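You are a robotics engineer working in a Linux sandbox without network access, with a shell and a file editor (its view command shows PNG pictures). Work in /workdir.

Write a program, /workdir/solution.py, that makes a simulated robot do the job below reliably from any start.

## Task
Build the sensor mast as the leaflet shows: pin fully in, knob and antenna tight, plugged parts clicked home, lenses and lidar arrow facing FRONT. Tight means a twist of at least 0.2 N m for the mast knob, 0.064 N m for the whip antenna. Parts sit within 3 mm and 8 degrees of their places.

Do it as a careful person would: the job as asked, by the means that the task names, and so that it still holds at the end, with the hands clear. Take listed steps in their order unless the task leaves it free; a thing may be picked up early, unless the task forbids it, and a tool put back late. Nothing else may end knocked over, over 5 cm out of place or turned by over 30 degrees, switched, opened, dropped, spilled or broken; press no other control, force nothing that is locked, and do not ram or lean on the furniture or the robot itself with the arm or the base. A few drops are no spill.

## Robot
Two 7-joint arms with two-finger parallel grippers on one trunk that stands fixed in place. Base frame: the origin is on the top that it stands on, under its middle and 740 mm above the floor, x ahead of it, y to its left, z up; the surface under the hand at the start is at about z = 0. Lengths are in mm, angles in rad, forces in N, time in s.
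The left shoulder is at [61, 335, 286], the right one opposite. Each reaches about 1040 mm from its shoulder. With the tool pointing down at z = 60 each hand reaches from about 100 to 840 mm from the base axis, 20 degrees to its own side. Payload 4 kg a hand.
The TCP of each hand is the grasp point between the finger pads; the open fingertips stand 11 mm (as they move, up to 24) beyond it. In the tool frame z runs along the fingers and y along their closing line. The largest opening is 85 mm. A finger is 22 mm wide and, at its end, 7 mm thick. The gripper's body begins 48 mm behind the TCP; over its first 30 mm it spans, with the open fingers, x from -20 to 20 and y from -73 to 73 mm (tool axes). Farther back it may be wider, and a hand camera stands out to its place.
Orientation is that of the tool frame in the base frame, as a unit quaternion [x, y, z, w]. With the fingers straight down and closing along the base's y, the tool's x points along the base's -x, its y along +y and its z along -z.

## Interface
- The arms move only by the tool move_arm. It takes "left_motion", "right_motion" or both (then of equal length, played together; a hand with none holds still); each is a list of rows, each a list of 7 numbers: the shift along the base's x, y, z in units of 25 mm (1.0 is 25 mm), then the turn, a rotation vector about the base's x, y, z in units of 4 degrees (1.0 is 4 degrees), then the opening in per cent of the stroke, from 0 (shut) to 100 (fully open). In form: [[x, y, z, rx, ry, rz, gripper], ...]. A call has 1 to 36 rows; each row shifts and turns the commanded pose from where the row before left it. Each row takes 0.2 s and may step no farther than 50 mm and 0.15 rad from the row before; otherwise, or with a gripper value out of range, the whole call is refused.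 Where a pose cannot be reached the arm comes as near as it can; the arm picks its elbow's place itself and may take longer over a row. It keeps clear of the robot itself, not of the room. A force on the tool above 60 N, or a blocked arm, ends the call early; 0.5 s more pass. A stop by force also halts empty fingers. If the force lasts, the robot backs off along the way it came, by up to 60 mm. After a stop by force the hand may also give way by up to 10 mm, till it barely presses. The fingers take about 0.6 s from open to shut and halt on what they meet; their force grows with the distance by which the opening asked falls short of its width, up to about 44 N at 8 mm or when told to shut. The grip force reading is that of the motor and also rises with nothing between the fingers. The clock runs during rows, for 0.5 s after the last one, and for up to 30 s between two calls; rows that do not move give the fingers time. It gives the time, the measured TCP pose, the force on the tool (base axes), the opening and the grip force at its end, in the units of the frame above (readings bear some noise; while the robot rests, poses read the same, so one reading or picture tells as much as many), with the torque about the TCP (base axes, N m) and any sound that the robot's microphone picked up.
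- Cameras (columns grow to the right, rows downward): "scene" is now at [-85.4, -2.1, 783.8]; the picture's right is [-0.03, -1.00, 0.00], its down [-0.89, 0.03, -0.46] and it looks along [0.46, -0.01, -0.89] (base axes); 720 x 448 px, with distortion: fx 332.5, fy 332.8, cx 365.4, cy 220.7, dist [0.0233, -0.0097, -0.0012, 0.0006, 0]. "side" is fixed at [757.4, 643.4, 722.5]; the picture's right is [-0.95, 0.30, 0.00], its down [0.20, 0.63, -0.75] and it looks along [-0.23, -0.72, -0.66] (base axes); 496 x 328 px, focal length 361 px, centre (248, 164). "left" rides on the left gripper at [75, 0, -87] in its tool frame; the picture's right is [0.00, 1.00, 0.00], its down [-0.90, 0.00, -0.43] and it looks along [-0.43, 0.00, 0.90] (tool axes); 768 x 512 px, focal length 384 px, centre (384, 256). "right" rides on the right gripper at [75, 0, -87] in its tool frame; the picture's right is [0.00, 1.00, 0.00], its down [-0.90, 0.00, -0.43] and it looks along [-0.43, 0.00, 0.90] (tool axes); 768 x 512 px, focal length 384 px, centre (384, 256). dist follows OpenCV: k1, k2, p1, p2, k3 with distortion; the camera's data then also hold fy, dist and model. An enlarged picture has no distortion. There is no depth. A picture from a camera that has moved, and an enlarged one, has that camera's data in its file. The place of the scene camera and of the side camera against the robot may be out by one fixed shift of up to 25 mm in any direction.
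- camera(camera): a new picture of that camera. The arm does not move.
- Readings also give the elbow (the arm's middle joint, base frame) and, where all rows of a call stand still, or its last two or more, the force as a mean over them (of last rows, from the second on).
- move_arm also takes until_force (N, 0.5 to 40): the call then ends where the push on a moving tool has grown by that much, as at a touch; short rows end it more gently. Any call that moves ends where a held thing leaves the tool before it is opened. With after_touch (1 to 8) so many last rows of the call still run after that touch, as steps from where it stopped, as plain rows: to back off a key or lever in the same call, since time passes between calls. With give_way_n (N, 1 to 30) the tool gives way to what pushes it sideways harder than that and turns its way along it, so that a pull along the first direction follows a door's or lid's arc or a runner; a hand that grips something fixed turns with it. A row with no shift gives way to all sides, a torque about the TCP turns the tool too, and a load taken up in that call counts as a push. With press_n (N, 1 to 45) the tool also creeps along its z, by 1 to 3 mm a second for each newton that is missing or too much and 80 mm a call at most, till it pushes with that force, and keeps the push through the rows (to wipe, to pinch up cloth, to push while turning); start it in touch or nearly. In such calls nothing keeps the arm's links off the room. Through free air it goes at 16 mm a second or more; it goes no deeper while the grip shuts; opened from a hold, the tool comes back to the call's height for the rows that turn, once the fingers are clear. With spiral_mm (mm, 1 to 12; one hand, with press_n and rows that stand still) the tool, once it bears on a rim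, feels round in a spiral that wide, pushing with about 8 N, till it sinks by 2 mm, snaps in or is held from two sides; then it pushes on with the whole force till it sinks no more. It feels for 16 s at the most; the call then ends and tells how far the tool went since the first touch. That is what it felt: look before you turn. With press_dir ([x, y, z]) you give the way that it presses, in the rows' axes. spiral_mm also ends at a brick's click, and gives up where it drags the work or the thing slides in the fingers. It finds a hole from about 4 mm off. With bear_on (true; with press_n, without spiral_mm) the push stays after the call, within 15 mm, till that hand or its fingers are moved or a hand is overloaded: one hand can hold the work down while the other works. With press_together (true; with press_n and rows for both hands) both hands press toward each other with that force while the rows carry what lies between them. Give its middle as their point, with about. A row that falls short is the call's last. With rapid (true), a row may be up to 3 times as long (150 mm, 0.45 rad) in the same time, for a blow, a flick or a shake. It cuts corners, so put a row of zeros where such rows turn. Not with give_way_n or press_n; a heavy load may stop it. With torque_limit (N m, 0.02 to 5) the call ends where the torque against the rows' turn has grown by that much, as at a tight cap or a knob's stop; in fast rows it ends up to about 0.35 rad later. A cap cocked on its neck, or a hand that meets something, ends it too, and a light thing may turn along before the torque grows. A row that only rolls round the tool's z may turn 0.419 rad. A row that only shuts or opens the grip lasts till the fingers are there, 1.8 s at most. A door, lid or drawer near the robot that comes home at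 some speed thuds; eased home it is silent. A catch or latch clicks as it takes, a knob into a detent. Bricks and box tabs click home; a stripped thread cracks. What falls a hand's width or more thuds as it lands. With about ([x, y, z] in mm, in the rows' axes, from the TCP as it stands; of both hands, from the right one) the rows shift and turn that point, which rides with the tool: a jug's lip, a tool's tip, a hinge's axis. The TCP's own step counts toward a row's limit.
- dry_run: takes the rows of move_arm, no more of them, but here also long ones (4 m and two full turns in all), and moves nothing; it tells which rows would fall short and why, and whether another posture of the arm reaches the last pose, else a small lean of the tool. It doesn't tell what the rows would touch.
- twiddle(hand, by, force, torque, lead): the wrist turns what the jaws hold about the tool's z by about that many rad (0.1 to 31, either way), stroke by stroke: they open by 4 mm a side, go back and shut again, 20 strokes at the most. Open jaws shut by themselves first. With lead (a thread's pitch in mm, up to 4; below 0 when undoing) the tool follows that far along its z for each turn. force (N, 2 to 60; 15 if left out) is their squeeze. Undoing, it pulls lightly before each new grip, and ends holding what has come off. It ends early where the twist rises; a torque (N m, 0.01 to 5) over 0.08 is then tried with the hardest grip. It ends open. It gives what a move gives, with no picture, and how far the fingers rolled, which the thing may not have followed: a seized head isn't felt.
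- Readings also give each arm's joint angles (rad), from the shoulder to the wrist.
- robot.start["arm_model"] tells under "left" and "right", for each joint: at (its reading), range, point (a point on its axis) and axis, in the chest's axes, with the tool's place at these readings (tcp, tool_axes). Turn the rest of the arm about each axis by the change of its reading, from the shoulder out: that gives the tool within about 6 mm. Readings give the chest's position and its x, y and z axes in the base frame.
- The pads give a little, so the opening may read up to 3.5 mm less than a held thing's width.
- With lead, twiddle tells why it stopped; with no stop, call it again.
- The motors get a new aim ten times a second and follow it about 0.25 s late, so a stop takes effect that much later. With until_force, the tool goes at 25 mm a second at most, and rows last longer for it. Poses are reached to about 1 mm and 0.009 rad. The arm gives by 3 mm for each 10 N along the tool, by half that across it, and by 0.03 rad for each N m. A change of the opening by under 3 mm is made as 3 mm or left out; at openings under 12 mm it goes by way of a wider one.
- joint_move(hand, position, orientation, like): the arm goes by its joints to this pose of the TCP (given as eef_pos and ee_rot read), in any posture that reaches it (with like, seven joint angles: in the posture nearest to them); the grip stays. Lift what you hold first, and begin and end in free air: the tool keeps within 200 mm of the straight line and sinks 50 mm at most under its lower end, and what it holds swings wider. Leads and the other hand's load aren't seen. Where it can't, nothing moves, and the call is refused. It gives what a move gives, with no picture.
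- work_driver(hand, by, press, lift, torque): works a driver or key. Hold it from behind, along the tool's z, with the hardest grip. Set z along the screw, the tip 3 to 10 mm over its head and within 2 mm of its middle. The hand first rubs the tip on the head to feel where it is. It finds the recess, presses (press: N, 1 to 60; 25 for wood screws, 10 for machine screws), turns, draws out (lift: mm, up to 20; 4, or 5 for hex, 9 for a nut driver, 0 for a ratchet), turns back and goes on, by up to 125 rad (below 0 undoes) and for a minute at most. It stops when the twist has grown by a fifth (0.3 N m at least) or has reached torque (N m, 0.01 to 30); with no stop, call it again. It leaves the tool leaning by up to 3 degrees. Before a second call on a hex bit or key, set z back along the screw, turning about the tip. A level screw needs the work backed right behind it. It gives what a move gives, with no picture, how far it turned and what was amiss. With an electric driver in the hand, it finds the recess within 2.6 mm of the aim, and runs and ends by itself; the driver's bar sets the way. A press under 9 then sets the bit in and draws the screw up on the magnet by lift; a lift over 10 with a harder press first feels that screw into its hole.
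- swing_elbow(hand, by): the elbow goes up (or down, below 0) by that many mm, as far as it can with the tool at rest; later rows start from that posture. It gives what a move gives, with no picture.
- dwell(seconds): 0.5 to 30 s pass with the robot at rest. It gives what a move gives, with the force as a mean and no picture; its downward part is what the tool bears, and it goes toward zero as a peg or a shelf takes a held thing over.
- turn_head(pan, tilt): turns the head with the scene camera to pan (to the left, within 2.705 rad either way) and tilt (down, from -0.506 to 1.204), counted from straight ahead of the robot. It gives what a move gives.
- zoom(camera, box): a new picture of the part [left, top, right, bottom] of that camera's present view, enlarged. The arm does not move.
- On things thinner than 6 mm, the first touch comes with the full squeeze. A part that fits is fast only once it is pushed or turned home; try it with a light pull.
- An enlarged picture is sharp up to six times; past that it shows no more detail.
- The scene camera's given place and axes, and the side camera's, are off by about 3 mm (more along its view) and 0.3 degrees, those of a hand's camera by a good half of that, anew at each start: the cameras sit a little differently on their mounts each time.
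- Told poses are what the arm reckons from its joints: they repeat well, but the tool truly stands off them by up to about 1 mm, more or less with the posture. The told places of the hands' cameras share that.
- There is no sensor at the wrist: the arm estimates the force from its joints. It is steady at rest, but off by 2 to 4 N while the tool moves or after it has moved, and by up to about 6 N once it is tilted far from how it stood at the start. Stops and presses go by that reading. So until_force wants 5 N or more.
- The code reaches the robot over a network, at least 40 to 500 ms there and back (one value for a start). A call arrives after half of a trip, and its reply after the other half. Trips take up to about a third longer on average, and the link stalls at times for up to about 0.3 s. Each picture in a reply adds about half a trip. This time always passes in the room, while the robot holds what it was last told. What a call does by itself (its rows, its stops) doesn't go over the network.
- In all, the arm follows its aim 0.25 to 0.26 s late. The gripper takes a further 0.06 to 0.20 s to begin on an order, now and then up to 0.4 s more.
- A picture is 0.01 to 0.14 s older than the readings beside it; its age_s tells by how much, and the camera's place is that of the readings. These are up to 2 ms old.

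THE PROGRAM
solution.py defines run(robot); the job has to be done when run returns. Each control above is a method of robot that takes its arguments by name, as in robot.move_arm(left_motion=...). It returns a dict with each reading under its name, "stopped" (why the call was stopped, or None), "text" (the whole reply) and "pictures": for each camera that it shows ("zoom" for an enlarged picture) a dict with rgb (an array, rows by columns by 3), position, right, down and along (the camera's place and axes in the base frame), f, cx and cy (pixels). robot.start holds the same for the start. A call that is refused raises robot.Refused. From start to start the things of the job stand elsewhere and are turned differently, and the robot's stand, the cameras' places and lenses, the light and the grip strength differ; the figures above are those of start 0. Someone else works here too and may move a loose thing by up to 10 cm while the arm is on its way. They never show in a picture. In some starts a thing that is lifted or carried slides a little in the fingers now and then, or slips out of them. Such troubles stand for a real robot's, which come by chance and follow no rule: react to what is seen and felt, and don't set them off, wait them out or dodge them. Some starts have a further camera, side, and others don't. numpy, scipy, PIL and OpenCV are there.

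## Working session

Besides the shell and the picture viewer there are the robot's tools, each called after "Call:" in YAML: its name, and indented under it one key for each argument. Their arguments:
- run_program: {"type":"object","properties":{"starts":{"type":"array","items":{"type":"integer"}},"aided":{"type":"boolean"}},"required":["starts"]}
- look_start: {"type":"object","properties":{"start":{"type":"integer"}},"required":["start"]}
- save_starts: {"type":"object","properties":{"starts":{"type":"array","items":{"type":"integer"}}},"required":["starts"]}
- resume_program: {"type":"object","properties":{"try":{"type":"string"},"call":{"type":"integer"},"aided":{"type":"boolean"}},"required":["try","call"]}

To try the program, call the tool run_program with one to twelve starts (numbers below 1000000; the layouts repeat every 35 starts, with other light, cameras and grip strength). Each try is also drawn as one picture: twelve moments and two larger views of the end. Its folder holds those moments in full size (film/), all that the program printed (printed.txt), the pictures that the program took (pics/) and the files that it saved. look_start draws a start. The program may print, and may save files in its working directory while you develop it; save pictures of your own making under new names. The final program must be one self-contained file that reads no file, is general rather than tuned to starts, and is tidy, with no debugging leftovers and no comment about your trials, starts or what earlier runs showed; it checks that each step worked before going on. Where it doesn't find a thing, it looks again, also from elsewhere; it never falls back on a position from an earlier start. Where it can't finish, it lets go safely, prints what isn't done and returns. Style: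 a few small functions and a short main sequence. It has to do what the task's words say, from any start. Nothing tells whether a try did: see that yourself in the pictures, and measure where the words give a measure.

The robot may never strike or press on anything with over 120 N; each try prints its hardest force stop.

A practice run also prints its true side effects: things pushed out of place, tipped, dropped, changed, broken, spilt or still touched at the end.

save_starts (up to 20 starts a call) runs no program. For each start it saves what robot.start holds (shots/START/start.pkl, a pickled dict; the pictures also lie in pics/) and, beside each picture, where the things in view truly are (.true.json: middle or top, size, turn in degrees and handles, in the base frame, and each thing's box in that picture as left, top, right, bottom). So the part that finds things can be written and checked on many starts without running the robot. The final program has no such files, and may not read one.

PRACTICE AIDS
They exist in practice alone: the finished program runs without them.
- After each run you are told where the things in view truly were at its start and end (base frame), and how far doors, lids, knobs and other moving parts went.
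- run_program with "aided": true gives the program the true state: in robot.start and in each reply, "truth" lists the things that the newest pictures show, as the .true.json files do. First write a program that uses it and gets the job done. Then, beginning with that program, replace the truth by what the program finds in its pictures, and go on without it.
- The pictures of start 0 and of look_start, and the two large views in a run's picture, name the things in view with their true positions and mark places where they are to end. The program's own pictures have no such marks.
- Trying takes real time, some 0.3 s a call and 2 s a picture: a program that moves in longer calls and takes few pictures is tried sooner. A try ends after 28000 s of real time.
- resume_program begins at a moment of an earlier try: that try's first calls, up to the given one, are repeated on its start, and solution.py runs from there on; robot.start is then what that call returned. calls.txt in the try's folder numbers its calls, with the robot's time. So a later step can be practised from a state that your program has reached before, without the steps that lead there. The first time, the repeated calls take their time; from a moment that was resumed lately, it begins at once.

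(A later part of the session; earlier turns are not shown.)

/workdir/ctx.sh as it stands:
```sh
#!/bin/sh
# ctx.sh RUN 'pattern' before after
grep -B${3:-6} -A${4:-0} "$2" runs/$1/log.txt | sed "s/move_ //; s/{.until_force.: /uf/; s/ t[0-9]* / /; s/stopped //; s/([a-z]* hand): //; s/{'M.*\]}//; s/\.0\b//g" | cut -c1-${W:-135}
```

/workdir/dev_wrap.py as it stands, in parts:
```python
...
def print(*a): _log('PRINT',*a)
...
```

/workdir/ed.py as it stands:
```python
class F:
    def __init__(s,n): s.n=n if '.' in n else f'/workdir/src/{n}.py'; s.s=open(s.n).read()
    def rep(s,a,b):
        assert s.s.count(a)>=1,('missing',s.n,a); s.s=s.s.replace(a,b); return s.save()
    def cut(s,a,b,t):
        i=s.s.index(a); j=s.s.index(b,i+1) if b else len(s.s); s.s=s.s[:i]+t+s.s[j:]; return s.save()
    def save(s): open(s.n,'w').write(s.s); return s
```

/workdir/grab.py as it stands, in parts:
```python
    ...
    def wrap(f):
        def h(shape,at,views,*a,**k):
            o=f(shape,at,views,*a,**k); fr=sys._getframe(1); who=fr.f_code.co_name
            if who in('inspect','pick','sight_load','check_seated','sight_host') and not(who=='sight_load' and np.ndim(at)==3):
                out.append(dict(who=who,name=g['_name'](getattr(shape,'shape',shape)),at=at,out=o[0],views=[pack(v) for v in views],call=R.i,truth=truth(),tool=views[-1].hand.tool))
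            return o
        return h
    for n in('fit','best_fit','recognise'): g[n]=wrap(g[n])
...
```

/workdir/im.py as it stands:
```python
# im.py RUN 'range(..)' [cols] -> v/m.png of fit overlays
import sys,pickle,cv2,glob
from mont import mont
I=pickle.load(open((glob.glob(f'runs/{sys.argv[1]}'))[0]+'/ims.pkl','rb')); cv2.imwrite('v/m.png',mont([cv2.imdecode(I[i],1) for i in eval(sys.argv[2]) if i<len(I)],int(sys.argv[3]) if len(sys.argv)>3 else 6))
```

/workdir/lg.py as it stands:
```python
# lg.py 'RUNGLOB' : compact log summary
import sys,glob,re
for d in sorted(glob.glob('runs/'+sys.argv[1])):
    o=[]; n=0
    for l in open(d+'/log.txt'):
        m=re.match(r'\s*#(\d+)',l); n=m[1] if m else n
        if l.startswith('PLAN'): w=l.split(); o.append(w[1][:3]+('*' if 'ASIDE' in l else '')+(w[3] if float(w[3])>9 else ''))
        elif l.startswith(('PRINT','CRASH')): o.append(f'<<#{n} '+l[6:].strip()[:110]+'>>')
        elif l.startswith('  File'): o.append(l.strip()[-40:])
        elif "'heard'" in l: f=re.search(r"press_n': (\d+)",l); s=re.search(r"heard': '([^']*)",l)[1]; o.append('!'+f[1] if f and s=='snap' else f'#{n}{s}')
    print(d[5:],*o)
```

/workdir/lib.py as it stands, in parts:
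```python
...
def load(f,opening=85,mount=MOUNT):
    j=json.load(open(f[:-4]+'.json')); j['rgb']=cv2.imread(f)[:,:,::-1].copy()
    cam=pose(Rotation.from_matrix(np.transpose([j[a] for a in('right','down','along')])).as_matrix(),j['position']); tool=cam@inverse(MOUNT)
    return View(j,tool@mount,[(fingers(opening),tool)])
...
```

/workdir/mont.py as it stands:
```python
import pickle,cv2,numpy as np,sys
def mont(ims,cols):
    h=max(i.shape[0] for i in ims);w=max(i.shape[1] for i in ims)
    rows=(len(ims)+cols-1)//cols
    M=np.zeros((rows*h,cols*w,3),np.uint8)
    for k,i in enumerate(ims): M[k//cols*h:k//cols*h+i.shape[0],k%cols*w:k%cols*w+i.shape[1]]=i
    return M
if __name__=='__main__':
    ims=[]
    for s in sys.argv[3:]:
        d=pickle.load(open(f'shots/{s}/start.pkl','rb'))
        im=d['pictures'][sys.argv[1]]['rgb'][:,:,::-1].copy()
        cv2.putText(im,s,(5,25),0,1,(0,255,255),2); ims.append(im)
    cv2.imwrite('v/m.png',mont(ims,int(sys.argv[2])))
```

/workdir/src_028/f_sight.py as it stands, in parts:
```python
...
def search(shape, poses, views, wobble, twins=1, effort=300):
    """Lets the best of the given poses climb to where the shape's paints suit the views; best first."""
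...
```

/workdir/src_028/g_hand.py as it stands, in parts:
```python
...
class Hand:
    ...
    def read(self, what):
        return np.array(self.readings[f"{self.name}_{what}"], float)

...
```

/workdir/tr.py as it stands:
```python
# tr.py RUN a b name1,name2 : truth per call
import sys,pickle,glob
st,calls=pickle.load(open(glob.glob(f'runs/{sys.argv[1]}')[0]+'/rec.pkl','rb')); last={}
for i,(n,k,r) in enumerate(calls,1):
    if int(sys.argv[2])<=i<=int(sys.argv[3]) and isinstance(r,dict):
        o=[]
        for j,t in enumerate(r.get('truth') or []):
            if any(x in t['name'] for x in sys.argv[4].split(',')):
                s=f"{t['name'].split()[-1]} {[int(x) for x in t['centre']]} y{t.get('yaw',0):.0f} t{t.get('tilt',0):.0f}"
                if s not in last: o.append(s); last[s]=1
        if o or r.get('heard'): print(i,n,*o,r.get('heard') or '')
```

Call:
run_program:
  starts: [85,93,94,95,96,97,98,99,100,101,102,103]
  aided: true

```text
start 85: the program ran to its end; ended at 1404 s after 554 calls; force stops 0; side effects: none; picture: runs/028_start85/film.png
truly, at the start (base frame, mm): square mast middle [635.0, 295.0, 66.0], turned -180.0 degrees; lock pin middle [380.0, 291.0, 28.0], turned -180.0 degrees; sensor deck middle [738.0, 117.0, 30.0], turned -180.0 degrees; mast lidar middle [325.0, 115.0, 38.0], turned -180.0 degrees; mast knob middle [621.0, 223.0, 23.0], turned -137.0 degrees; whip antenna middle [210.0, 205.0, 47.0], turned -180.0 degrees; mast camera middle [770.0, 252.0, 31.0], turned 146.0 degrees; mast camera middle [161.0, 323.0, 32.0], turned 83.0 degrees; head lamp middle [735.0, 223.0, 22.0], turned -148.0 degrees; head lamp middle [212.0, 318.0, 22.0], turned 177.0 degrees; position receiver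 middle [153.0, 148.0, 24.0], turned 124.0 degrees; status beacon middle [246.0, 86.0, 22.0], turned -43.0 degrees; mast leaflet middle [482.0, -87.0, 133.0], turned 178.0 degrees; mast foot middle [500.0, 195.0, 36.0], turned -180.0 degrees; mast kit board middle [500.0, 200.0, 15.0], turned -180.0 degrees
truly, at the end (base frame, mm): square mast middle [500.0, 195.0, 81.0], turned -180.0 degrees; lock pin middle [500.0, 203.0, 42.0], turned 179.0 degrees; sensor deck middle [499.0, 180.0, 111.0], turned 180.0 degrees; mast lidar middle [499.0, 147.0, 131.0], turned 180.0 degrees; mast knob middle [500.0, 195.0, 138.0], turned -91.0 degrees; whip antenna middle [411.0, 141.0, 153.0], turned 151.0 degrees; mast camera middle [581.0, 228.0, 127.0], turned -180.0 degrees; mast camera middle [417.0, 228.0, 127.0], turned 180.0 degrees; head lamp middle [459.0, 226.0, 124.0], turned -180.0 degrees; head lamp middle [539.0, 226.0, 124.0], turned 180.0 degrees; position receiver middle [573.0, 152.0, 119.0], turned -90.0 degrees; status beacon middle [447.0, 164.0, 130.0], turned 122.0 degrees

start 93: the program ran to its end; ended at 1151 s after 440 calls; force stops 0; side effects: none; picture: runs/028_start93/film.png
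truly, at the start (base frame, mm): square mast middle [658.0, 42.0, 66.0], turned 135.0 degrees; lock pin middle [474.0, 219.0, 28.0], turned 135.0 degrees; sensor deck middle [605.0, -156.0, 30.0], turned 135.0 degrees; mast lidar middle [311.0, 134.0, 38.0], turned 135.0 degrees; mast knob middle [638.0, -6.0, 23.0], turned -127.0 degrees; whip antenna middle [294.0, 279.0, 47.0], turned 135.0 degrees; mast camera middle [806.0, -169.0, 21.0], turned 48.0 degrees; mast camera middle [195.0, 154.0, 32.0], turned -108.0 degrees; head lamp middle [686.0, -69.0, 22.0], turned 20.0 degrees; head lamp middle [479.0, 309.0, 22.0], turned 51.0 degrees; position receiver middle [254.0, 365.0, 14.0], turned -164.0 degrees; status beacon middle [301.0, 410.0, 16.0], turned 169.0 degrees; mast leaflet middle [281.0, -150.0, 133.0], turned 133.0 degrees; mast foot middle [491.0, 67.0, 36.0], turned 135.0 degrees; mast kit board middle [495.0, 71.0, 15.0], turned 135.0 degrees
truly, at the end (base frame, mm): square mast middle [492.0, 67.0, 81.0], turned 135.0 degrees; lock pin middle [497.0, 72.0, 42.0], turned 135.0 degrees; sensor deck middle [482.0, 57.0, 111.0], turned 135.0 degrees; mast lidar middle [458.0, 33.0, 131.0], turned 135.0 degrees; mast knob middle [492.0, 67.0, 138.0], turned -128.0 degrees; whip antenna middle [391.0, 90.0, 153.0], turned 94.0 degrees; mast camera middle [457.0, 148.0, 127.0], turned 135.0 degrees; mast camera middle [573.0, 33.0, 127.0], turned 135.0 degrees; head lamp middle [542.0, 61.0, 124.0], turned 135.0 degrees; head lamp middle [485.0, 117.0, 124.0], turned 136.0 degrees; position receiver middle [514.0, -15.0, 119.0], turned 135.0 degrees; status beacon middle [433.0, 82.0, 130.0], turned 97.0 degrees

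start 94: the program ran to its end; ended at 1149 s after 436 calls; force stops 0; side effects: none; picture: runs/028_start94/film.png
truly, at the start (base frame, mm): square mast middle [595.0, -135.0, 66.0], turned 90.0 degrees; lock pin middle [591.0, 120.0, 28.0], turned 90.0 degrees; sensor deck middle [417.0, -238.0, 30.0], turned 90.0 degrees; mast lidar middle [391.0, 198.0, 36.0], turned -116.0 degrees; mast knob middle [530.0, -135.0, 23.0], turned 90.0 degrees; whip antenna middle [505.0, 290.0, 47.0], turned 90.0 degrees; mast camera middle [524.0, -382.0, 21.0], turned 155.0 degrees; mast camera middle [634.0, 253.0, 26.0], turned 144.0 degrees; head lamp middle [547.0, -275.0, 22.0], turned -138.0 degrees; head lamp middle [315.0, 294.0, 18.0], turned -176.0 degrees; position receiver middle [437.0, 383.0, 14.0], turned -54.0 degrees; status beacon middle [550.0, 253.0, 22.0], turned 176.0 degrees; mast foot middle [495.0, 0.0, 36.0], turned 90.0 degrees; mast leaflet middle [183.0, 25.0, 133.0], turned 97.0 degrees; mast kit board middle [500.0, 0.0, 15.0], turned 90.0 degrees
truly, at the end (base frame, mm): square mast middle [495.0, 0.0, 81.0], turned 90.0 degrees; lock pin middle [503.0, 0.0, 42.0], turned 90.0 degrees; sensor deck middle [481.0, 0.0, 111.0], turned 90.0 degrees; mast lidar middle [447.0, 0.0, 131.0], turned 90.0 degrees; mast knob middle [495.0, 0.0, 138.0], turned 81.0 degrees; whip antenna middle [441.0, 88.0, 153.0], turned 75.0 degrees; mast camera middle [528.0, 82.0, 127.0], turned 91.0 degrees; mast camera middle [528.0, -82.0, 127.0], turned 91.0 degrees; head lamp middle [526.0, 40.0, 124.0], turned 90.0 degrees; head lamp middle [526.0, -40.0, 124.0], turned 90.0 degrees; position receiver middle [453.0, -74.0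, 119.0], turned -90.0 degrees; status beacon middle [465.0, 52.0, 130.0], turned 30.0 degrees; duster middle [356.0, -489.0, 17.0], its own corners [[328.0, -522.0, 1.0], [293.0, -399.0, 4.0], [322.0, -399.0, 1.0], [461.0, -533.0, 2.0]], 33% lying open

start 95: the program ran to its end; ended at 1215 s after 481 calls; force stops 0; side effects: none; picture: runs/028_start95/film.png
truly, at the start (base frame, mm): square mast middle [695.0, -335.0, 66.0], turned 90.0 degrees; lock pin middle [691.0, -80.0, 28.0], turned 90.0 degrees; sensor deck middle [517.0, -438.0, 30.0], turned 90.0 degrees; mast lidar middle [515.0, -25.0, 38.0], turned 90.0 degrees; mast knob middle [613.0, -351.0, 23.0], turned -31.0 degrees; whip antenna middle [605.0, 90.0, 47.0], turned 90.0 degrees; mast camera middle [635.0, -441.0, 32.0], turned -62.0 degrees; mast camera middle [658.0, -1.0, 34.0], turned -73.0 degrees; head lamp middle [619.0, -522.0, 22.0], turned -97.0 degrees; head lamp middle [568.0, 200.0, 11.0], turned -153.0 degrees; position receiver middle [758.0, 12.0, 24.0], turned -156.0 degrees; status beacon middle [511.0, 189.0, 11.0], turned 108.0 degrees; mast leaflet middle [293.0, -246.0, 133.0], turned 100.0 degrees; mast foot middle [595.0, -200.0, 36.0], turned 90.0 degrees; mast kit board middle [600.0, -200.0, 15.0], turned 90.0 degrees; duster middle [456.0, -689.0, 17.0], its own corners [[428.0, -722.0, 1.0], [393.0, -599.0, 4.0], [422.0, -599.0, 1.0], [561.0, -733.0, 2.0]], 33% lying open
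truly, at the end (base frame, mm): square mast middle [595.0, -200.0, 81.0], turned 90.0 degrees; lock pin middle [603.0, -200.0, 42.0], turned 90.0 degrees; sensor deck middle [581.0, -200.0, 111.0], turned 90.0 degrees; mast lidar middle [548.0, -200.0, 131.0], turned 91.0 degrees; mast knob middle [595.0, -200.0, 138.0], turned -39.0 degrees; whip antenna middle [540.0, -112.0, 153.0], turned 60.0 degrees; mast camera middle [629.0, -282.0, 127.0], turned 91.0 degrees; mast camera middle [628.0, -118.0, 127.0], turned 92.0 degrees; head lamp middle [626.0, -160.0, 124.0], turned 91.0 degrees; head lamp middle [627.0, -240.0, 124.0], turned 91.0 degrees; position receiver middle [554.0, -274.0, 119.0], turned 180.0 degrees; status beacon middle [565.0, -148.0, 130.0], turned -166.0 degrees; duster middle [456.0, -689.0, 17.0], its own corners [[428.0, -722.0, 1.0], [393.0, -599.0, 4.0], [422.0, -599.0, 1.0], [561.0, -733.0, 2.0]], 33% lying open

start 96: the program ran to its end; ended at 1333 s after 536 calls; force stops 0; side effects: none; picture: runs/028_start96/film.png
truly, at the start (base frame, mm): square mast middle [658.0, -28.0, 66.0], turned 135.0 degrees; lock pin middle [474.0, 149.0, 28.0], turned 135.0 degrees; sensor deck middle [605.0, -227.0, 30.0], turned 135.0 degrees; mast lidar middle [316.0, 85.0, 38.0], turned 47.0 degrees; mast knob middle [627.0, -70.0, 23.0], turned -60.0 degrees; whip antenna middle [293.0, 209.0, 47.0], turned 135.0 degrees; mast camera middle [753.0, -196.0, 32.0], turned -8.0 degrees; mast camera middle [324.0, 333.0, 32.0], turned -99.0 degrees; head lamp middle [798.0, -231.0, 11.0], turned 2.0 degrees; head lamp middle [377.0, 200.0, 22.0], turned -40.0 degrees; position receiver middle [196.0, 74.0,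 24.0], turned 153.0 degrees; status beacon middle [190.0, 186.0, 22.0], turned -44.0 degrees; mast leaflet middle [269.0, -224.0, 133.0], turned 137.0 degrees; mast foot middle [491.0, -4.0, 36.0], turned 135.0 degrees; mast kit board middle [495.0, 0.0, 15.0], turned 135.0 degrees; duster middle [739.0, -448.0, 17.0], its own corners [[742.0, -491.0, 1.0], [631.0, -429.0, 4.0], [651.0, -409.0, 1.0], [844.0, -404.0, 2.0]], 33% lying open
truly, at the end (base frame, mm): square mast middle [491.0, -4.0, 81.0], turned 135.0 degrees; lock pin middle [497.0, 2.0, 42.0], turned 135.0 degrees; sensor deck middle [481.0, -14.0, 111.0], turned 135.0 degrees; mast lidar middle [458.0, -37.0, 131.0], turned 134.0 degrees; mast knob middle [491.0, -4.0, 138.0], turned -72.0 degrees; whip antenna middle [391.0, 21.0, 153.0], turned 121.0 degrees; mast camera middle [457.0, 78.0, 127.0], turned 134.0 degrees; mast camera middle [573.0, -38.0, 127.0], turned 135.0 degrees; head lamp middle [485.0, 47.0, 124.0], turned 136.0 degrees; head lamp middle [542.0, -10.0, 124.0], turned 135.0 degrees; position receiver middle [513.0, -86.0, 119.0], turned 134.0 degrees; status beacon middle [433.0, 12.0, 130.0], turned 106.0 degrees

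start 97: the program ran to its end; ended at 1512 s after 585 calls; force stops 0; side effects: none; picture: runs/028_start97/film.png
truly, at the start (base frame, mm): square mast middle [635.0, 295.0, 66.0], turned -180.0 degrees; lock pin middle [380.0, 291.0, 28.0], turned 180.0 degrees; sensor deck middle [738.0, 117.0, 30.0], turned 180.0 degrees; mast lidar middle [325.0, 115.0, 38.0], turned 180.0 degrees; mast knob middle [635.0, 230.0, 23.0], turned 180.0 degrees; whip antenna middle [210.0, 205.0, 47.0], turned 180.0 degrees; mast camera middle [800.0, 255.0, 32.0], turned 110.0 degrees; mast camera middle [103.0, 82.0, 20.0], turned 121.0 degrees; head lamp middle [792.0, 367.0, 20.0], turned 110.0 degrees; head lamp middle [255.0, 332.0, 22.0], turned -22.0 degrees; position receiver middle [114.0, 201.0, 13.0], turned 92.0 degrees; status beacon middle [335.0, 358.0, 22.0], turned -149.0 degrees; mast leaflet middle [448.0, -114.0, 133.0], turned -169.0 degrees; mast foot middle [500.0, 195.0, 36.0], turned 180.0 degrees; mast kit board middle [500.0, 200.0, 15.0], turned 180.0 degrees
truly, at the end (base frame, mm): square mast middle [500.0, 194.0, 81.0], turned -180.0 degrees; lock pin middle [500.0, 203.0, 42.0], turned 180.0 degrees; sensor deck middle [500.0, 180.0, 111.0], turned 179.0 degrees; mast lidar middle [500.0, 147.0, 131.0], turned 179.0 degrees; mast knob middle [500.0, 194.0, 138.0], turned 171.0 degrees; whip antenna middle [412.0, 141.0, 153.0], turned 175.0 degrees; mast camera middle [419.0, 229.0, 127.0], turned -180.0 degrees; mast camera middle [583.0, 227.0, 127.0], turned 180.0 degrees; head lamp middle [541.0, 225.0, 124.0], turned -179.0 degrees; head lamp middle [461.0, 226.0, 124.0], turned 179.0 degrees; position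 receiver middle [574.0, 151.0, 119.0], turned -1.0 degrees; status beacon middle [448.0, 165.0, 130.0], turned 118.0 degrees

start 98: the program ran to its end; ended at 1267 s after 438 calls; force stops 0; side effects: none; picture: runs/028_start98/film.png
truly, at the start (base frame, mm): square mast middle [658.0, -28.0, 66.0], turned 135.0 degrees; lock pin middle [474.0, 149.0, 28.0], turned 135.0 degrees; sensor deck middle [605.0, -227.0, 30.0], turned 135.0 degrees; mast lidar middle [311.0, 64.0, 38.0], turned 135.0 degrees; mast knob middle [612.0, -74.0, 23.0], turned 135.0 degrees; whip antenna middle [293.0, 209.0, 47.0], turned 135.0 degrees; mast camera middle [881.0, -151.0, 21.0], turned 171.0 degrees; mast camera middle [166.0, 174.0, 32.0], turned -26.0 degrees; head lamp middle [697.0, -195.0, 22.0], turned -138.0 degrees; head lamp middle [371.0, 98.0, 22.0], turned 6.0 degrees; position receiver middle [284.0, 363.0, 13.0], turned 98.0 degrees; status beacon middle [385.0, 176.0, 22.0], turned -96.0 degrees; mast leaflet middle [238.0, -165.0, 133.0], turned 138.0 degrees; mast foot middle [491.0, -4.0, 36.0], turned 135.0 degrees; mast kit board middle [495.0, 0.0, 15.0], turned 135.0 degrees
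truly, at the end (base frame, mm): square mast middle [492.0, -4.0, 81.0], turned 136.0 degrees; lock pin middle [497.0, 2.0, 42.0], turned 135.0 degrees; sensor deck middle [481.0, -14.0, 111.0], turned 135.0 degrees; mast lidar middle [458.0, -37.0, 131.0], turned 135.0 degrees; mast knob middle [492.0, -4.0, 138.0], turned 141.0 degrees; whip antenna middle [391.0, 20.0, 153.0], turned 106.0 degrees; mast camera middle [457.0, 78.0, 127.0], turned 135.0 degrees; mast camera middle [573.0, -38.0, 127.0], turned 134.0 degrees; head lamp middle [485.0, 47.0, 124.0], turned 135.0 degrees; head lamp middle [542.0, -10.0, 124.0], turned 135.0 degrees; position receiver middle [514.0, -86.0, 119.0], turned -46.0 degrees; status beacon middle [433.0, 12.0, 130.0], turned 90.0 degrees

start 99: the program ran to its end; ended at 1428 s after 498 calls; force stops 0; side effects: none; picture: runs/028_start99/film.png
truly, at the start (base frame, mm): square mast middle [658.0, -28.0, 66.0], turned 135.0 degrees; lock pin middle [474.0, 149.0, 28.0], turned 135.0 degrees; sensor deck middle [605.0, -227.0, 30.0], turned 135.0 degrees; mast lidar middle [311.0, 64.0, 38.0], turned 135.0 degrees; mast knob middle [612.0, -74.0, 23.0], turned 135.0 degrees; whip antenna middle [293.0, 209.0, 47.0], turned 135.0 degrees; mast camera middle [737.0, -135.0, 32.0], turned -115.0 degrees; mast camera middle [374.0, 332.0, 32.0], turned 112.0 degrees; head lamp middle [838.0, -199.0, 11.0], turned 76.0 degrees; head lamp middle [198.0, 196.0, 22.0], turned 131.0 degrees; position receiver middle [238.0, 95.0, 24.0], turned -46.0 degrees; status beacon middle [508.0, 211.0, 22.0], turned 108.0 degrees; mast leaflet middle [262.0, -215.0, 133.0], turned 145.0 degrees; mast foot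 middle [491.0, -4.0, 36.0], turned 135.0 degrees; mast kit board middle [495.0, 0.0, 15.0], turned 135.0 degrees
truly, at the end (base frame, mm): square mast middle [491.0, -4.0, 81.0], turned 134.0 degrees; lock pin middle [497.0, 2.0, 42.0], turned 135.0 degrees; sensor deck middle [481.0, -13.0, 111.0], turned 134.0 degrees; mast lidar middle [457.0, -36.0, 131.0], turned 134.0 degrees; mast knob middle [491.0, -4.0, 138.0], turned 140.0 degrees; whip antenna middle [391.0, 22.0, 153.0], turned 106.0 degrees; mast camera middle [572.0, -39.0, 127.0], turned 133.0 degrees; mast camera middle [458.0, 79.0, 127.0], turned 134.0 degrees; head lamp middle [542.0, -10.0, 124.0], turned 134.0 degrees; head lamp middle [486.0, 47.0, 124.0], turned 134.0 degrees; position receiver middle [512.0, -86.0, 119.0], turned -46.0 degrees; status beacon middle [433.0, 13.0, 130.0], turned 97.0 degrees

start 100: the program ran to its end; ended at 1358 s after 525 calls; force stops 0; side effects: none; picture: runs/028_start100/film.png
truly, at the start (base frame, mm): square mast middle [635.0, 295.0, 66.0], turned -180.0 degrees; lock pin middle [380.0, 291.0, 28.0], turned -180.0 degrees; sensor deck middle [738.0, 117.0, 30.0], turned -180.0 degrees; mast lidar middle [325.0, 115.0, 38.0], turned -180.0 degrees; mast knob middle [635.0, 230.0, 23.0], turned -180.0 degrees; whip antenna middle [210.0, 205.0, 47.0], turned -180.0 degrees; mast camera middle [767.0, 305.0, 32.0], turned 90.0 degrees; mast camera middle [58.0, 233.0, 21.0], turned -65.0 degrees; head lamp middle [748.0, 359.0, 22.0], turned 78.0 degrees; head lamp middle [197.0, 388.0, 13.0], turned 93.0 degrees; position receiver middle [267.0, 219.0, 24.0], turned 78.0 degrees; status beacon middle [179.0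, 160.0, 22.0], turned -66.0 degrees; mast leaflet middle [419.0, -105.0, 133.0], turned -172.0 degrees; mast foot middle [500.0, 195.0, 36.0], turned -180.0 degrees; mast kit board middle [500.0, 200.0, 15.0], turned -180.0 degrees
truly, at the end (base frame, mm): square mast middle [500.0, 194.0, 81.0], turned -180.0 degrees; lock pin middle [500.0, 203.0, 42.0], turned 178.0 degrees; sensor deck middle [500.0, 180.0, 111.0], turned 179.0 degrees; mast lidar middle [499.0, 148.0, 131.0], turned 179.0 degrees; mast knob middle [500.0, 194.0, 138.0], turned 141.0 degrees; whip antenna middle [411.0, 142.0, 153.0], turned 172.0 degrees; mast camera middle [418.0, 229.0, 127.0], turned 179.0 degrees; mast camera middle [582.0, 227.0, 127.0], turned 179.0 degrees; head lamp middle [540.0, 225.0, 124.0], turned 179.0 degrees; head lamp middle [460.0, 226.0, 124.0], turned 179.0 degrees; position receiver middle [573.0, 151.0, 119.0], turned 178.0 degrees; status beacon middle [447.0, 165.0, 130.0], turned 123.0 degrees

start 101: the program ran to its end; ended at 1286 s after 522 calls; force stops 0; side effects: none; picture: runs/028_start101/film.png
truly, at the start (base frame, mm): square mast middle [658.0, -28.0, 66.0], turned 135.0 degrees; lock pin middle [474.0, 149.0, 28.0], turned 135.0 degrees; sensor deck middle [605.0, -227.0, 30.0], turned 135.0 degrees; mast lidar middle [311.0, 64.0, 38.0], turned 135.0 degrees; mast knob middle [610.0, -97.0, 23.0], turned 138.0 degrees; whip antenna middle [293.0, 209.0, 47.0], turned 135.0 degrees; mast camera middle [736.0, -118.0, 32.0], turned -133.0 degrees; mast camera middle [347.0, 232.0, 32.0], turned 7.0 degrees; head lamp middle [848.0, -185.0, 13.0], turned -48.0 degrees; head lamp middle [307.0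, 346.0, 11.0], turned -48.0 degrees; position receiver middle [485.0, 258.0, 14.0], turned -78.0 degrees; status beacon middle [269.0, 23.0, 22.0], turned -61.0 degrees; mast leaflet middle [254.0, -196.0, 133.0], turned 127.0 degrees; mast foot middle [491.0, -4.0, 36.0], turned 135.0 degrees; mast kit board middle [495.0, 0.0, 15.0], turned 135.0 degrees
truly, at the end (base frame, mm): square mast middle [491.0, -4.0, 81.0], turned 134.0 degrees; lock pin middle [497.0, 2.0, 42.0], turned 134.0 degrees; sensor deck middle [481.0, -14.0, 111.0], turned 134.0 degrees; mast lidar middle [457.0, -37.0, 131.0], turned 134.0 degrees; mast knob middle [491.0, -4.0, 138.0], turned 138.0 degrees; whip antenna middle [391.0, 22.0, 153.0], turned 124.0 degrees; mast camera middle [573.0, -40.0, 127.0], turned 133.0 degrees; mast camera middle [458.0, 78.0, 127.0], turned 134.0 degrees; head lamp middle [542.0, -11.0, 124.0], turned 132.0 degrees; head lamp middle [486.0, 47.0, 124.0], turned 134.0 degrees; position receiver middle [513.0, -86.0, 119.0], turned -136.0 degrees; status beacon middle [434.0, 12.0, 130.0], turned 35.0 degrees

start 102: the program ran to its end; ended at 3803 s after 1330 calls; force stops 0; side effects: none; picture: runs/028_start102/film.png
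truly, at the start (base frame, mm): square mast middle [658.0, -28.0, 66.0], turned 135.0 degrees; lock pin middle [474.0, 149.0, 28.0], turned 135.0 degrees; sensor deck middle [605.0, -227.0, 30.0], turned 135.0 degrees; mast lidar middle [311.0, 64.0, 38.0], turned 135.0 degrees; mast knob middle [599.0, -87.0, 23.0], turned -156.0 degrees; whip antenna middle [293.0, 209.0, 47.0], turned 135.0 degrees; mast camera middle [785.0, -187.0, 32.0], turned 151.0 degrees; mast camera middle [355.0, 309.0, 33.0], turned 26.0 degrees; head lamp middle [697.0, -127.0, 22.0], turned -56.0 degrees; head lamp middle [278.0, 281.0, 22.0], turned 122.0 degrees; position receiver middle [446.0, 189.0, 24.0], turned 120.0 degrees; status beacon middle [354.0, 115.0, 22.0], turned -41.0 degrees; mast leaflet middle [311.0, -241.0, 133.0], turned 139.0 degrees; mast foot middle [491.0, -4.0, 36.0], turned 135.0 degrees; mast kit board middle [495.0, 0.0, 15.0], turned 135.0 degrees
truly, at the end (base frame, mm): square mast middle [491.0, -4.0, 81.0], turned 134.0 degrees; lock pin middle [497.0, 2.0, 42.0], turned 134.0 degrees; sensor deck middle [481.0, -13.0, 111.0], turned 134.0 degrees; mast lidar middle [457.0, -36.0, 131.0], turned 133.0 degrees; mast knob middle [491.0, -4.0, 138.0], turned -165.0 degrees; whip antenna middle [392.0, 23.0, 153.0], turned 108.0 degrees; mast camera middle [572.0, -40.0, 127.0], turned 133.0 degrees; mast camera middle [459.0, 79.0, 127.0], turned 133.0 degrees; head lamp middle [487.0, 47.0, 124.0], turned 133.0 degrees; head lamp middle [542.0, -11.0, 124.0], turned 134.0 degrees; position receiver middle [512.0, -86.0, 119.0], turned 134.0 degrees; status beacon middle [434.0, 13.0, 130.0], turned 82.0 degrees

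start 103: the program ran to its end; ended at 1272 s after 449 calls; force stops 0; side effects: none; picture: runs/028_start103/film.png
truly, at the start (base frame, mm): square mast middle [587.0, -28.0, 66.0], turned 135.0 degrees; lock pin middle [403.0, 149.0, 28.0], turned 135.0 degrees; sensor deck middle [574.0, -199.0, 28.0], turned -137.0 degrees; mast lidar middle [240.0, 64.0, 38.0], turned 135.0 degrees; mast knob middle [541.0, -74.0, 23.0], turned 135.0 degrees; whip antenna middle [223.0, 209.0, 47.0], turned 135.0 degrees; mast camera middle [769.0, -243.0, 18.0], turned 55.0 degrees; mast camera middle [112.0, 139.0, 32.0], turned -19.0 degrees; head lamp middle [671.0, -67.0, 22.0], turned -122.0 degrees; head lamp middle [301.0, 278.0, 22.0], turned 117.0 degrees; position receiver middle [238.0, 370.0, 13.0], turned 138.0 degrees; status beacon middle [142.0, 94.0, 22.0], turned -158.0 degrees; mast leaflet middle [211.0, -194.0, 133.0], turned 135.0 degrees; mast foot middle [421.0, -4.0, 36.0], turned 135.0 degrees; mast kit board middle [424.0, 0.0, 15.0], turned 135.0 degrees; duster middle [669.0, -448.0, 17.0], its own corners [[671.0, -491.0, 1.0], [560.0, -429.0, 4.0], [581.0, -409.0, 1.0], [774.0, -404.0, 2.0]], 33% lying open
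truly, at the end (base frame, mm): square mast middle [421.0, -4.0, 81.0], turned 136.0 degrees; lock pin middle [426.0, 2.0, 42.0], turned 134.0 degrees; sensor deck middle [411.0, -14.0, 111.0], turned 135.0 degrees; mast lidar middle [387.0, -37.0, 131.0], turned 135.0 degrees; mast knob middle [421.0, -4.0, 138.0], turned 113.0 degrees; whip antenna middle [320.0, 20.0, 153.0], turned 122.0 degrees; mast camera middle [386.0, 78.0, 127.0], turned 137.0 degrees; mast camera middle [503.0, -37.0, 127.0], turned 136.0 degrees; head lamp middle [471.0, -9.0, 124.0], turned 135.0 degrees; head lamp middle [414.0, 47.0, 124.0], turned 136.0 degrees; position receiver middle [444.0, -85.0, 119.0], turned 136.0 degrees; status beacon middle [363.0, 12.0, 130.0], turned -5.0 degrees
```

```bash
cd /workdir; python lg.py '028_*' | sed 's/<<#[0-9]* The sensor mast is built.>>/OK/'
```

```text
028_start100 mas pin dec kno ant lid bea !20 rec !27 lam* lam !12 lam*9.1 lam !27 cam !27 cam*10.3 cam* cam !27 OK
028_start101 mas pin dec kno ant lid bea !20 rec !20 lam* lam !20 lam12.9 !27 cam <<#367 camera: it slid in the fingers>> cam #399thud <<#406 camera: it is not to be seen in its seat>> cam* cam !33 cam !27 OK
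028_start102 <<#124 mast: it is not to be found>> <<#243 mast: it is not to be found>> masinf <<#346 mast: there is no room to grip it>> <<#456 mast: it is not to be found>> <<#558 mast: it is not to be found>> <<#681 mast: it is not to be found>> <<#775 mast: it is not to be found>> <<#881 mast: it is not to be found>> mas pin dec kno ant lid bea* bea !20 rec !27 lam* <<#1169 lamp: it no longer lies where it was>> lam !27 lam !20 cam !27 cam !27 OK
028_start103 mas pin dec kno ant lid bea* bea !20 rec !20 lam !20 lam* lam !20 cam !27 cam* cam !33 OK
028_start85 mas pin dec kno* kno ant lid bea !20 rec <<#249 receiver: it slid in the fingers>> rec <<#274 receiver: the fingers did not close on it as planned>> rec !20 lam* lam !20 lam !27 cam* cam !33 cam* cam !27 OK
028_start93 mas pin dec kno ant lid bea !20 rec !20 lam !20 lam* lam !20 cam !27 cam !27 OK
028_start94 mas pin dec kno ant lid bea !20 rec !33 lam !20 lam* lam !20 cam !33 cam !33 OK
028_start95 mas pin dec kno ant lid bea !27 rec !20 lam* lam !12 lam !12 cam !27 cam* cam* cam !27 OK
028_start96 mas <<#36 mast: it slid in the fingers>> mas pin dec kno ant lid bea !20 rec !27 lam*11.8 lam !20 lam*14.2 lam*11.2 lam !20 cam !33 cam !20 OK
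028_start97 mas pin dec kno ant lid bea !20 rec !27 lam* lam !20 lam <<#370 lamp: the fingers did not close on it as planned>> lam* <<#406 lamp: it no longer lies where it was>> lam !12 cam*10.6 cam* cam !27 cam !20 OK
028_start98 mas pin dec kno ant lid bea !20 rec !33 lam !20 lam* lam !12 cam !27 cam !27 OK
028_start99 mas pin dec kno ant lid bea !12 rec !33 lam !20 lam*17.8 lam*13.4 lam* lam !20 cam !20 cam !33 OK
```

```bash
cd /workdir && export OMP_NUM_THREADS=1; grep -E "STOCK|inspect mast|PRINT|TRUTH" runs/028_start102/log.txt | head -16 | sed 's/STOCK \([0-9]*\).*\(mast[^]]*\]\|mast NONE\).*/STOCK \1 \2/' | cut -c1-130; grep -E "inspect mast" runs/028_start102/log.txt | grep "mid \[6[456].\.. -[123]" | cut -c1-120;  L=$(grep "inspect mast" runs/028_start102/log.txt | sed 's/ *fit\([0-9]*\).*/\1,\1+1,/' | sed -n '1p;$p' | tr -d '\n'); python im.py 028_start102 "[$L]" 6; python tr.py 028_start102 1 900 "square mast"; W=140 ./ctx.sh 028_start101 'thud' 12 0 | grep -v joint; python tr.py 028_start101 390 400 camera
```

```text
STOCK 4 mast[658 -30 66]
STOCK 10 mast[657 -29 66]
   fit18 inspect mast m0.27 n1 d [67.8 45.0 8.0] [-69.3 -57.6 8.1] mid [686.3 54.8 19.0] tilt [90]
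STOCK 4 mast NONE
STOCK 10 mast[290 -48 181]
   fit34 inspect mast m0.19 n1 d [-131.1 79.0 -38.9] [53.7 98.8 123.9] mid [233.3 -43.8 169.8] tilt [71]
STOCK 4 mast NONE
STOCK 10 mast[658 -29 65]
   fit50 inspect mast m0.32 n1 d [73.8 47.3 -5.0] [-87.9 -28.9 41.8] mid [692.8 56.7 5.2] tilt [90]
STOCK 4 mast NONE
STOCK 10 mast[461 -377 30]
   fit66 inspect mast m0.24 n1 d [-17.2 -12.0 -4.1] [108.4 123.4 -28.7] mid [443.7 -387.7 30.7] tilt [78]
PRINT mast: it is not to be found
STOCK 4 mast NONE
STOCK 10 mast[143 -130 19]
   fit82 inspect mast m0.06 n1 d [-2.1 53.7 19.3] [42.2 122.8 94.9] mid [85.1 -86.3 76.2] tilt [42]
   fit506 inspect mast m0.64 n1 d [1.4 0.7 1.0] [-0.3 -1.4 -91.8] mid [658.0 -29.1 65.8] tilt [0]
1 move_arm mast [658, -28, 66] y135 t0 
  #388 r [0 0 0]  p [344.4 223.6 58.2] F [-1 -0 1] w 36  
  #389 r [0 0 45] uf20} p [344 223.4 103.2] F [-0 0 -0] w 36  
   fit134 sight_host deck m0.70 n117 d [0.1 0.3 0.1] [-0.1 0.1 0.1] mid [481 -14.4 111.4] tilt [1]
   fit135 sight_load camera m0.19 n175 d [0.2 0 0.6] [-0.2 1.2 -0.1] mid [571.7 -40.7 157.6] tilt [1]
   fit136 sight_load camera m0.65 n1 d [-6.3 -0 4.4] [0.1 -2.9 -0.1] mid [575.1 -36.8 153] tilt [5]
  #395 r [-2.1 -2 -10.7]  p [553.7 -58.2 170.4] F [-3 1 1] w 36  
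  #396 r [0.3 0.3 -14] uf9} p [554.3 -58.1 162.2] F [-4 -1 3] w 36 in row 5 touch 
  #397 r [0 0 0] {'press_n': 12, 'press_dir': '[-0.1 0 -1]', 'give_way_n': 2} p [555 -58 161.7] F [-3 -2 13] w 36  
  #398 r [0 0 0] {'press_n': 20, 'press_dir': '[-0.1 0 -1]', 'give_way_n': 2} p [555.1 -58.2 161.3] F [-4 -2 20] w 36  
  #399 r [0 0 0]  p [554.3 -58.5 161.7] F [-3 1 1] w 43.6  {'M': [-3.2, 0.77, 1.63], 'heard': 'thud'}
390 joint_move camera [736, -118, 32] y-133 t0 camera [442, 98, 188] y-105 t29 
391 joint_move camera [573, -38, 193] y135 t4 
392 joint_move camera [573, -39, 153] y135 t4 
395 move_arm camera [570, -42, 142] y135 t1 
396 move_arm camera [570, -42, 133] y135 t1 
397 move_arm camera [571, -41, 133] y135 t1 
398 move_arm camera [571, -42, 133] y135 t2 
399 move_arm camera [635, 22, 31] y134 t90 thud
```

View /workdir/v/m.png

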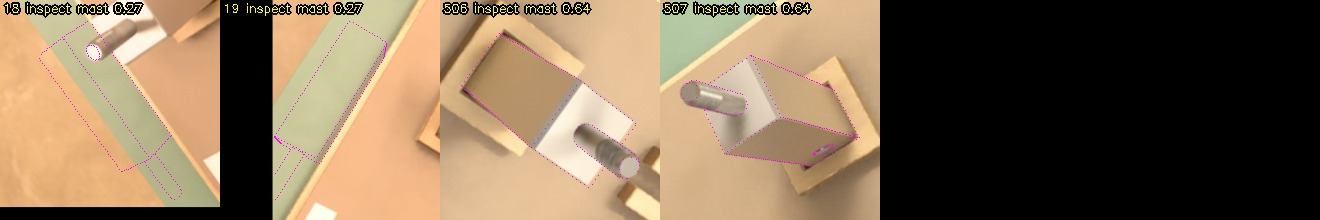

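```bash
cd /workdir && export OMP_NUM_THREADS=1; python - <<'EOF'
from ed import F
f=F('grab.py')
if 'LIMIT' not in f.s: f.rep("            return o\n","            if R.i>int(os.environ.get('LIMIT',1e9)): raise RuntimeError('limit')\n            return o\n")
EOF
(LIMIT=350 python grab.py 028_start102 > g1.out 2>&1 &); cat > t35.py <<'EOF'
import re,glob,pickle,numpy as np,sys
HOME=dict(camera=127,lamp=124,beacon=130,receiver=119,lidar=131,mast=81,deck=111); D=dict(mast=35,deck=40); R=[]
for f in sorted(glob.glob(f'runs/{sys.argv[1]}/log.txt')):
    try: calls=pickle.load(open(f[:-7]+'rec.pkl','rb'))[1]
    except Exception: continue
    L=open(f).read().split('\n')
    for i,l in enumerate(L):
        m=re.search(r'sight_load (\w+) m(\S+) n1 ',l)
        if m and m[1] in HOME and 'until_force' not in L[i+1] and "until_force': 9" in L[i+2] and L[i+1].startswith('  #'):
            pl=float(m[2])>1.15*float(re.search(r' m(0\.\d+)',L[i-1])[1])
            a,b=(int(re.search(r'#(\d+)',L[i+k])[1]) for k in(1,2)); h='left' if 'left_motion' in calls[a-1][1] else 'right'; z=lambda n:calls[n-1][2][h+'_eef_pos'][2]
            e=b
            while 'press_n' in calls[e][1] and 'spiral_mm' not in calls[e][1]: e+=1
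            p=np.array(calls[b-1][2][h+'_eef_pos']); mid=np.array(re.search(r'mid \[(.*?)\]',l)[1].split(),float)
            tz=lambda n:min([(np.linalg.norm(t['centre']-mid),t['centre'][2]-HOME[m[1]]) for t in calls[n-1][2].get('truth') or [] if t['name'].endswith(m[1])],default=(0,np.nan))[1]
            s=D.get(m[1],7.5)+5-z(a); R.append((m[1],s+z(b),tz(b),s+z(e),tz(e),e-b,pl,any(c[2].get('heard')=='snap' for c in calls[b-1:e]),f[5:-8],b))
for k in HOME:
    r=np.array([x[1:5] for x in R if x[0]==k]); print(k,len(r),'touch est',np.percentile(r[:,0],[0,50,75,90]).round(1),'true',np.nanpercentile(r[:,1],[0,50,90]),'after press',np.percentile(r[:,2],[0,50,75,90]).round(1))
for x in sorted(R,key=lambda x:-x[1])[:32]: print(x[0],np.round(x[1:5],1),*x[5:])
EOF
python t35.py '02[2-8]_*'
```

```text
camera 111 touch est [-1.3  0.   0.5  0.8] true [0. 1. 2.] after press [-4.9 -3.  -2.5 -1.9]
lamp 115 touch est [-0.4  1.   1.4  1.8] true [1. 2. 2.] after press [-4.2 -1.6 -1.  -0.4]
beacon 69 touch est [0.  1.8 3.3 6.4] true [0. 1. 6.] after press [-2.4 -0.5  1.2  6.4]
receiver 58 touch est [-0.5  0.8  1.3  1.7] true [0. 1. 1.] after press [-3.9 -2.2 -1.3 -0.6]
lidar 58 touch est [-0.2  1.2  1.5  1.8] true [0. 0. 0.] after press [-0.4  1.   1.3  1.5]
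mast 60 touch est [-1.7  0.2  1.   1.4] true [0. 0. 0.] after press [-1.7  0.2  1.   1.3]
deck 59 touch est [-0.7  0.6  1.   1.3] true [0. 0. 0.] after press [-1.   0.6  1.   1.3]
mast [32.8 35.  32.8 35. ] 0 True False 026_start73 40
beacon [10.9  6.  10.9  6. ] 0 False False 022_start57 209
beacon [7.8 7.  7.8 7. ] 0 False False 027_start87 245
beacon [7.7 6.  7.7 6. ] 0 False False 027_start87 238
beacon [7.6 6.  7.6 6. ] 0 False False 022_start50 218
beacon [7.5 6.  7.5 6. ] 0 False False 028_start99 217
beacon [6.6 6.  6.6 6. ] 0 False False 022_start53 222
receiver [6.5 6.  6.5 6. ] 0 False False 022_start54 350
beacon [6.5 6.  6.5 6. ] 0 False False 026_start73 244
beacon [6.4 6.  6.4 6. ] 0 False False 022_start50 213
beacon [6.3 6.  6.3 6. ] 0 False False 022_start53 217
beacon [6.2 6.  6.2 6. ] 0 False False 022_start54 219
beacon [6. 6. 6. 6.] 0 False False 028_start98 215
beacon [5.8 6.  5.8 6. ] 0 False False 026_start73 249
receiver [5.8 6.  5.8 6. ] 0 False False 022_start54 345
beacon [5. 1. 5. 1.] 0 False False 022_start57 202
beacon [4.9 1.  4.9 1. ] 0 False False 022_start57 197
camera [4.3 6.  3.4 6. ] 2 True False 028_start101 396
lamp [4.1 7.  3.1 6. ] 2 True False 027_start78 420
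beacon [3.8 1.  3.8 1. ] 0 False False 023_start67 216
mast [3.7 0.  3.7 0. ] 1 False False 023_start46 41
lamp [3.7 2.  3.7 2. ] 0 False False 022_start54 411
beacon [3.7 1.  3.7 1. ] 0 False False 023_start67 221
beacon [ 3.5  1.   0.4 -1. ] 2 False True 028_start101 217
beacon [ 3.3  1.   1.9 -1. ] 2 False False 022_start58 207
beacon [ 3.2  1.  -0.1 -2. ] 2 False True 027_start86 416
camera [3.1 6.  3.1 6. ] 0 False False 022_start63 491
beacon [ 3.1  1.   0.3 -2. ] 2 False True 026_start71 231
beacon [ 3.   1.   0.9 -1. ] 1 False True 026_start80 261
beacon [ 2.9  1.   0.  -2. ] 2 False True 022_start52 237
beacon [ 2.7  0.   0.7 -1. ] 1 False True 026_start74 203
beacon [ 2.5  0.   1.2 -1. ] 2 False False 026_start82 241
```

```bash
cd /workdir && export OMP_NUM_THREADS=1; python - <<'EOF'
from ed import F
F('j_job').rep('''ENTERED = 5.3  # a load that stops within so many mm of its seat has passed the mouth


''','').rep('''    kind = hand.load.kind
    for tries, lift in''','''    kind = hand.load.kind
    entered = 2.9 if kind.flat_sides else 5.3  # a load that stops within so many mm has passed the mouth
    for tries, lift in''').rep('ENTERED','entered')
EOF
cat > t36.py <<'EOF'
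# board colour by run and camera
import glob,cv2,numpy as np,sys
o=[]
for d in sorted(glob.glob('runs/02[2-8]_*')):
    for cam in('left','right'):
        f=sorted(glob.glob(f'{d}/pics/0[01]?_{cam}.png'))
        if not f: continue
        im=cv2.resize(cv2.imread(f[-1])[:300],None,fx=.25,fy=.25,interpolation=cv2.INTER_AREA); b,g,r=np.log(im.reshape(-1,3)+12.).T; c=np.c_[r-g,g-b,g]
        mat=c[(c[:,0]<-.03)&(c[:,0]>-.4)&(c[:,1]>.1)&(c[:,2]>4.4)]
        o.append((*np.median(mat,0).round(2),d[5:],cam))
a=np.array([x[:3] for x in o]); print(len(a),np.percentile(a,[0,2,10,50,90,98,100],axis=0).T.round(2))
for x in o:
    if '102' in x[3]: print(*x)
EOF
python t36.py; python - <<'EOF'
import cv2,glob
from mont import mont
f=sorted(glob.glob('runs/028_start102/pics/0[0-5]?_*.png')); z=[x for x in f if 'zoom' in x]; w=[x for x in f if 'right' in x]; print(z[:4],w[3])
cv2.imwrite('v/m.png',mont([cv2.resize(cv2.imread(n),(480,320)) for n in (w[3],z[2],z[3])],3))
EOF
```

```text
130 [[-0.26 -0.25 -0.22 -0.18 -0.14 -0.12 -0.11]
 [ 0.17  0.2   0.22  0.27  0.3   0.32  0.6 ]
 [ 4.77  4.83  4.91  5.08  5.25  5.4   5.47]]
-0.22 0.6 4.97 028_start102 left
-0.13 0.28 5.19 028_start102 right
['runs/028_start102/pics/045_zoom.png', 'runs/028_start102/pics/047_zoom.png', 'runs/028_start102/pics/050_zoom.png', 'runs/028_start102/pics/052_zoom.png'] runs/028_start102/pics/023_right.png
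```

View /workdir/v/m.png

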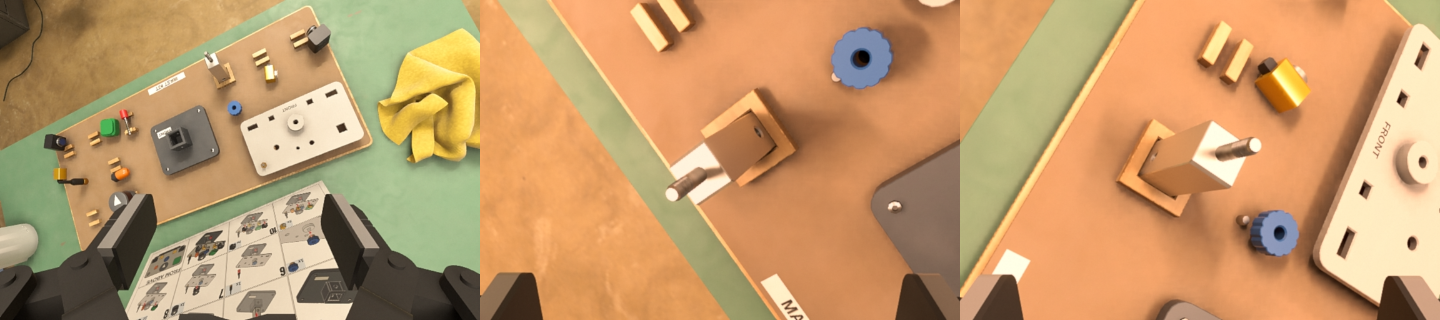

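```bash
cd /workdir && export OMP_NUM_THREADS=1; cat g1.out; python - <<'EOF'
import cv2,glob
from mont import mont
f=sorted(glob.glob('runs/028_start102/pics/*.png'),key=lambda s:int(s.split('/')[-1].split('_')[0])); print(len(f)); f=[x for x in f if 'scene' not in x and 'side' not in x]
out=[]
for n in f[:24]+f[24::max(1,(len(f)-24)//24)][:24]:
    im=cv2.resize(cv2.imread(n),(180,120),interpolation=cv2.INTER_AREA); cv2.putText(im,n.split('/')[-1][:-4],(2,12),0,.45,(0,255,255),1); out.append(im)
cv2.imwrite('v/m.png',mont(out,8))
EOF
```

```text
485
```

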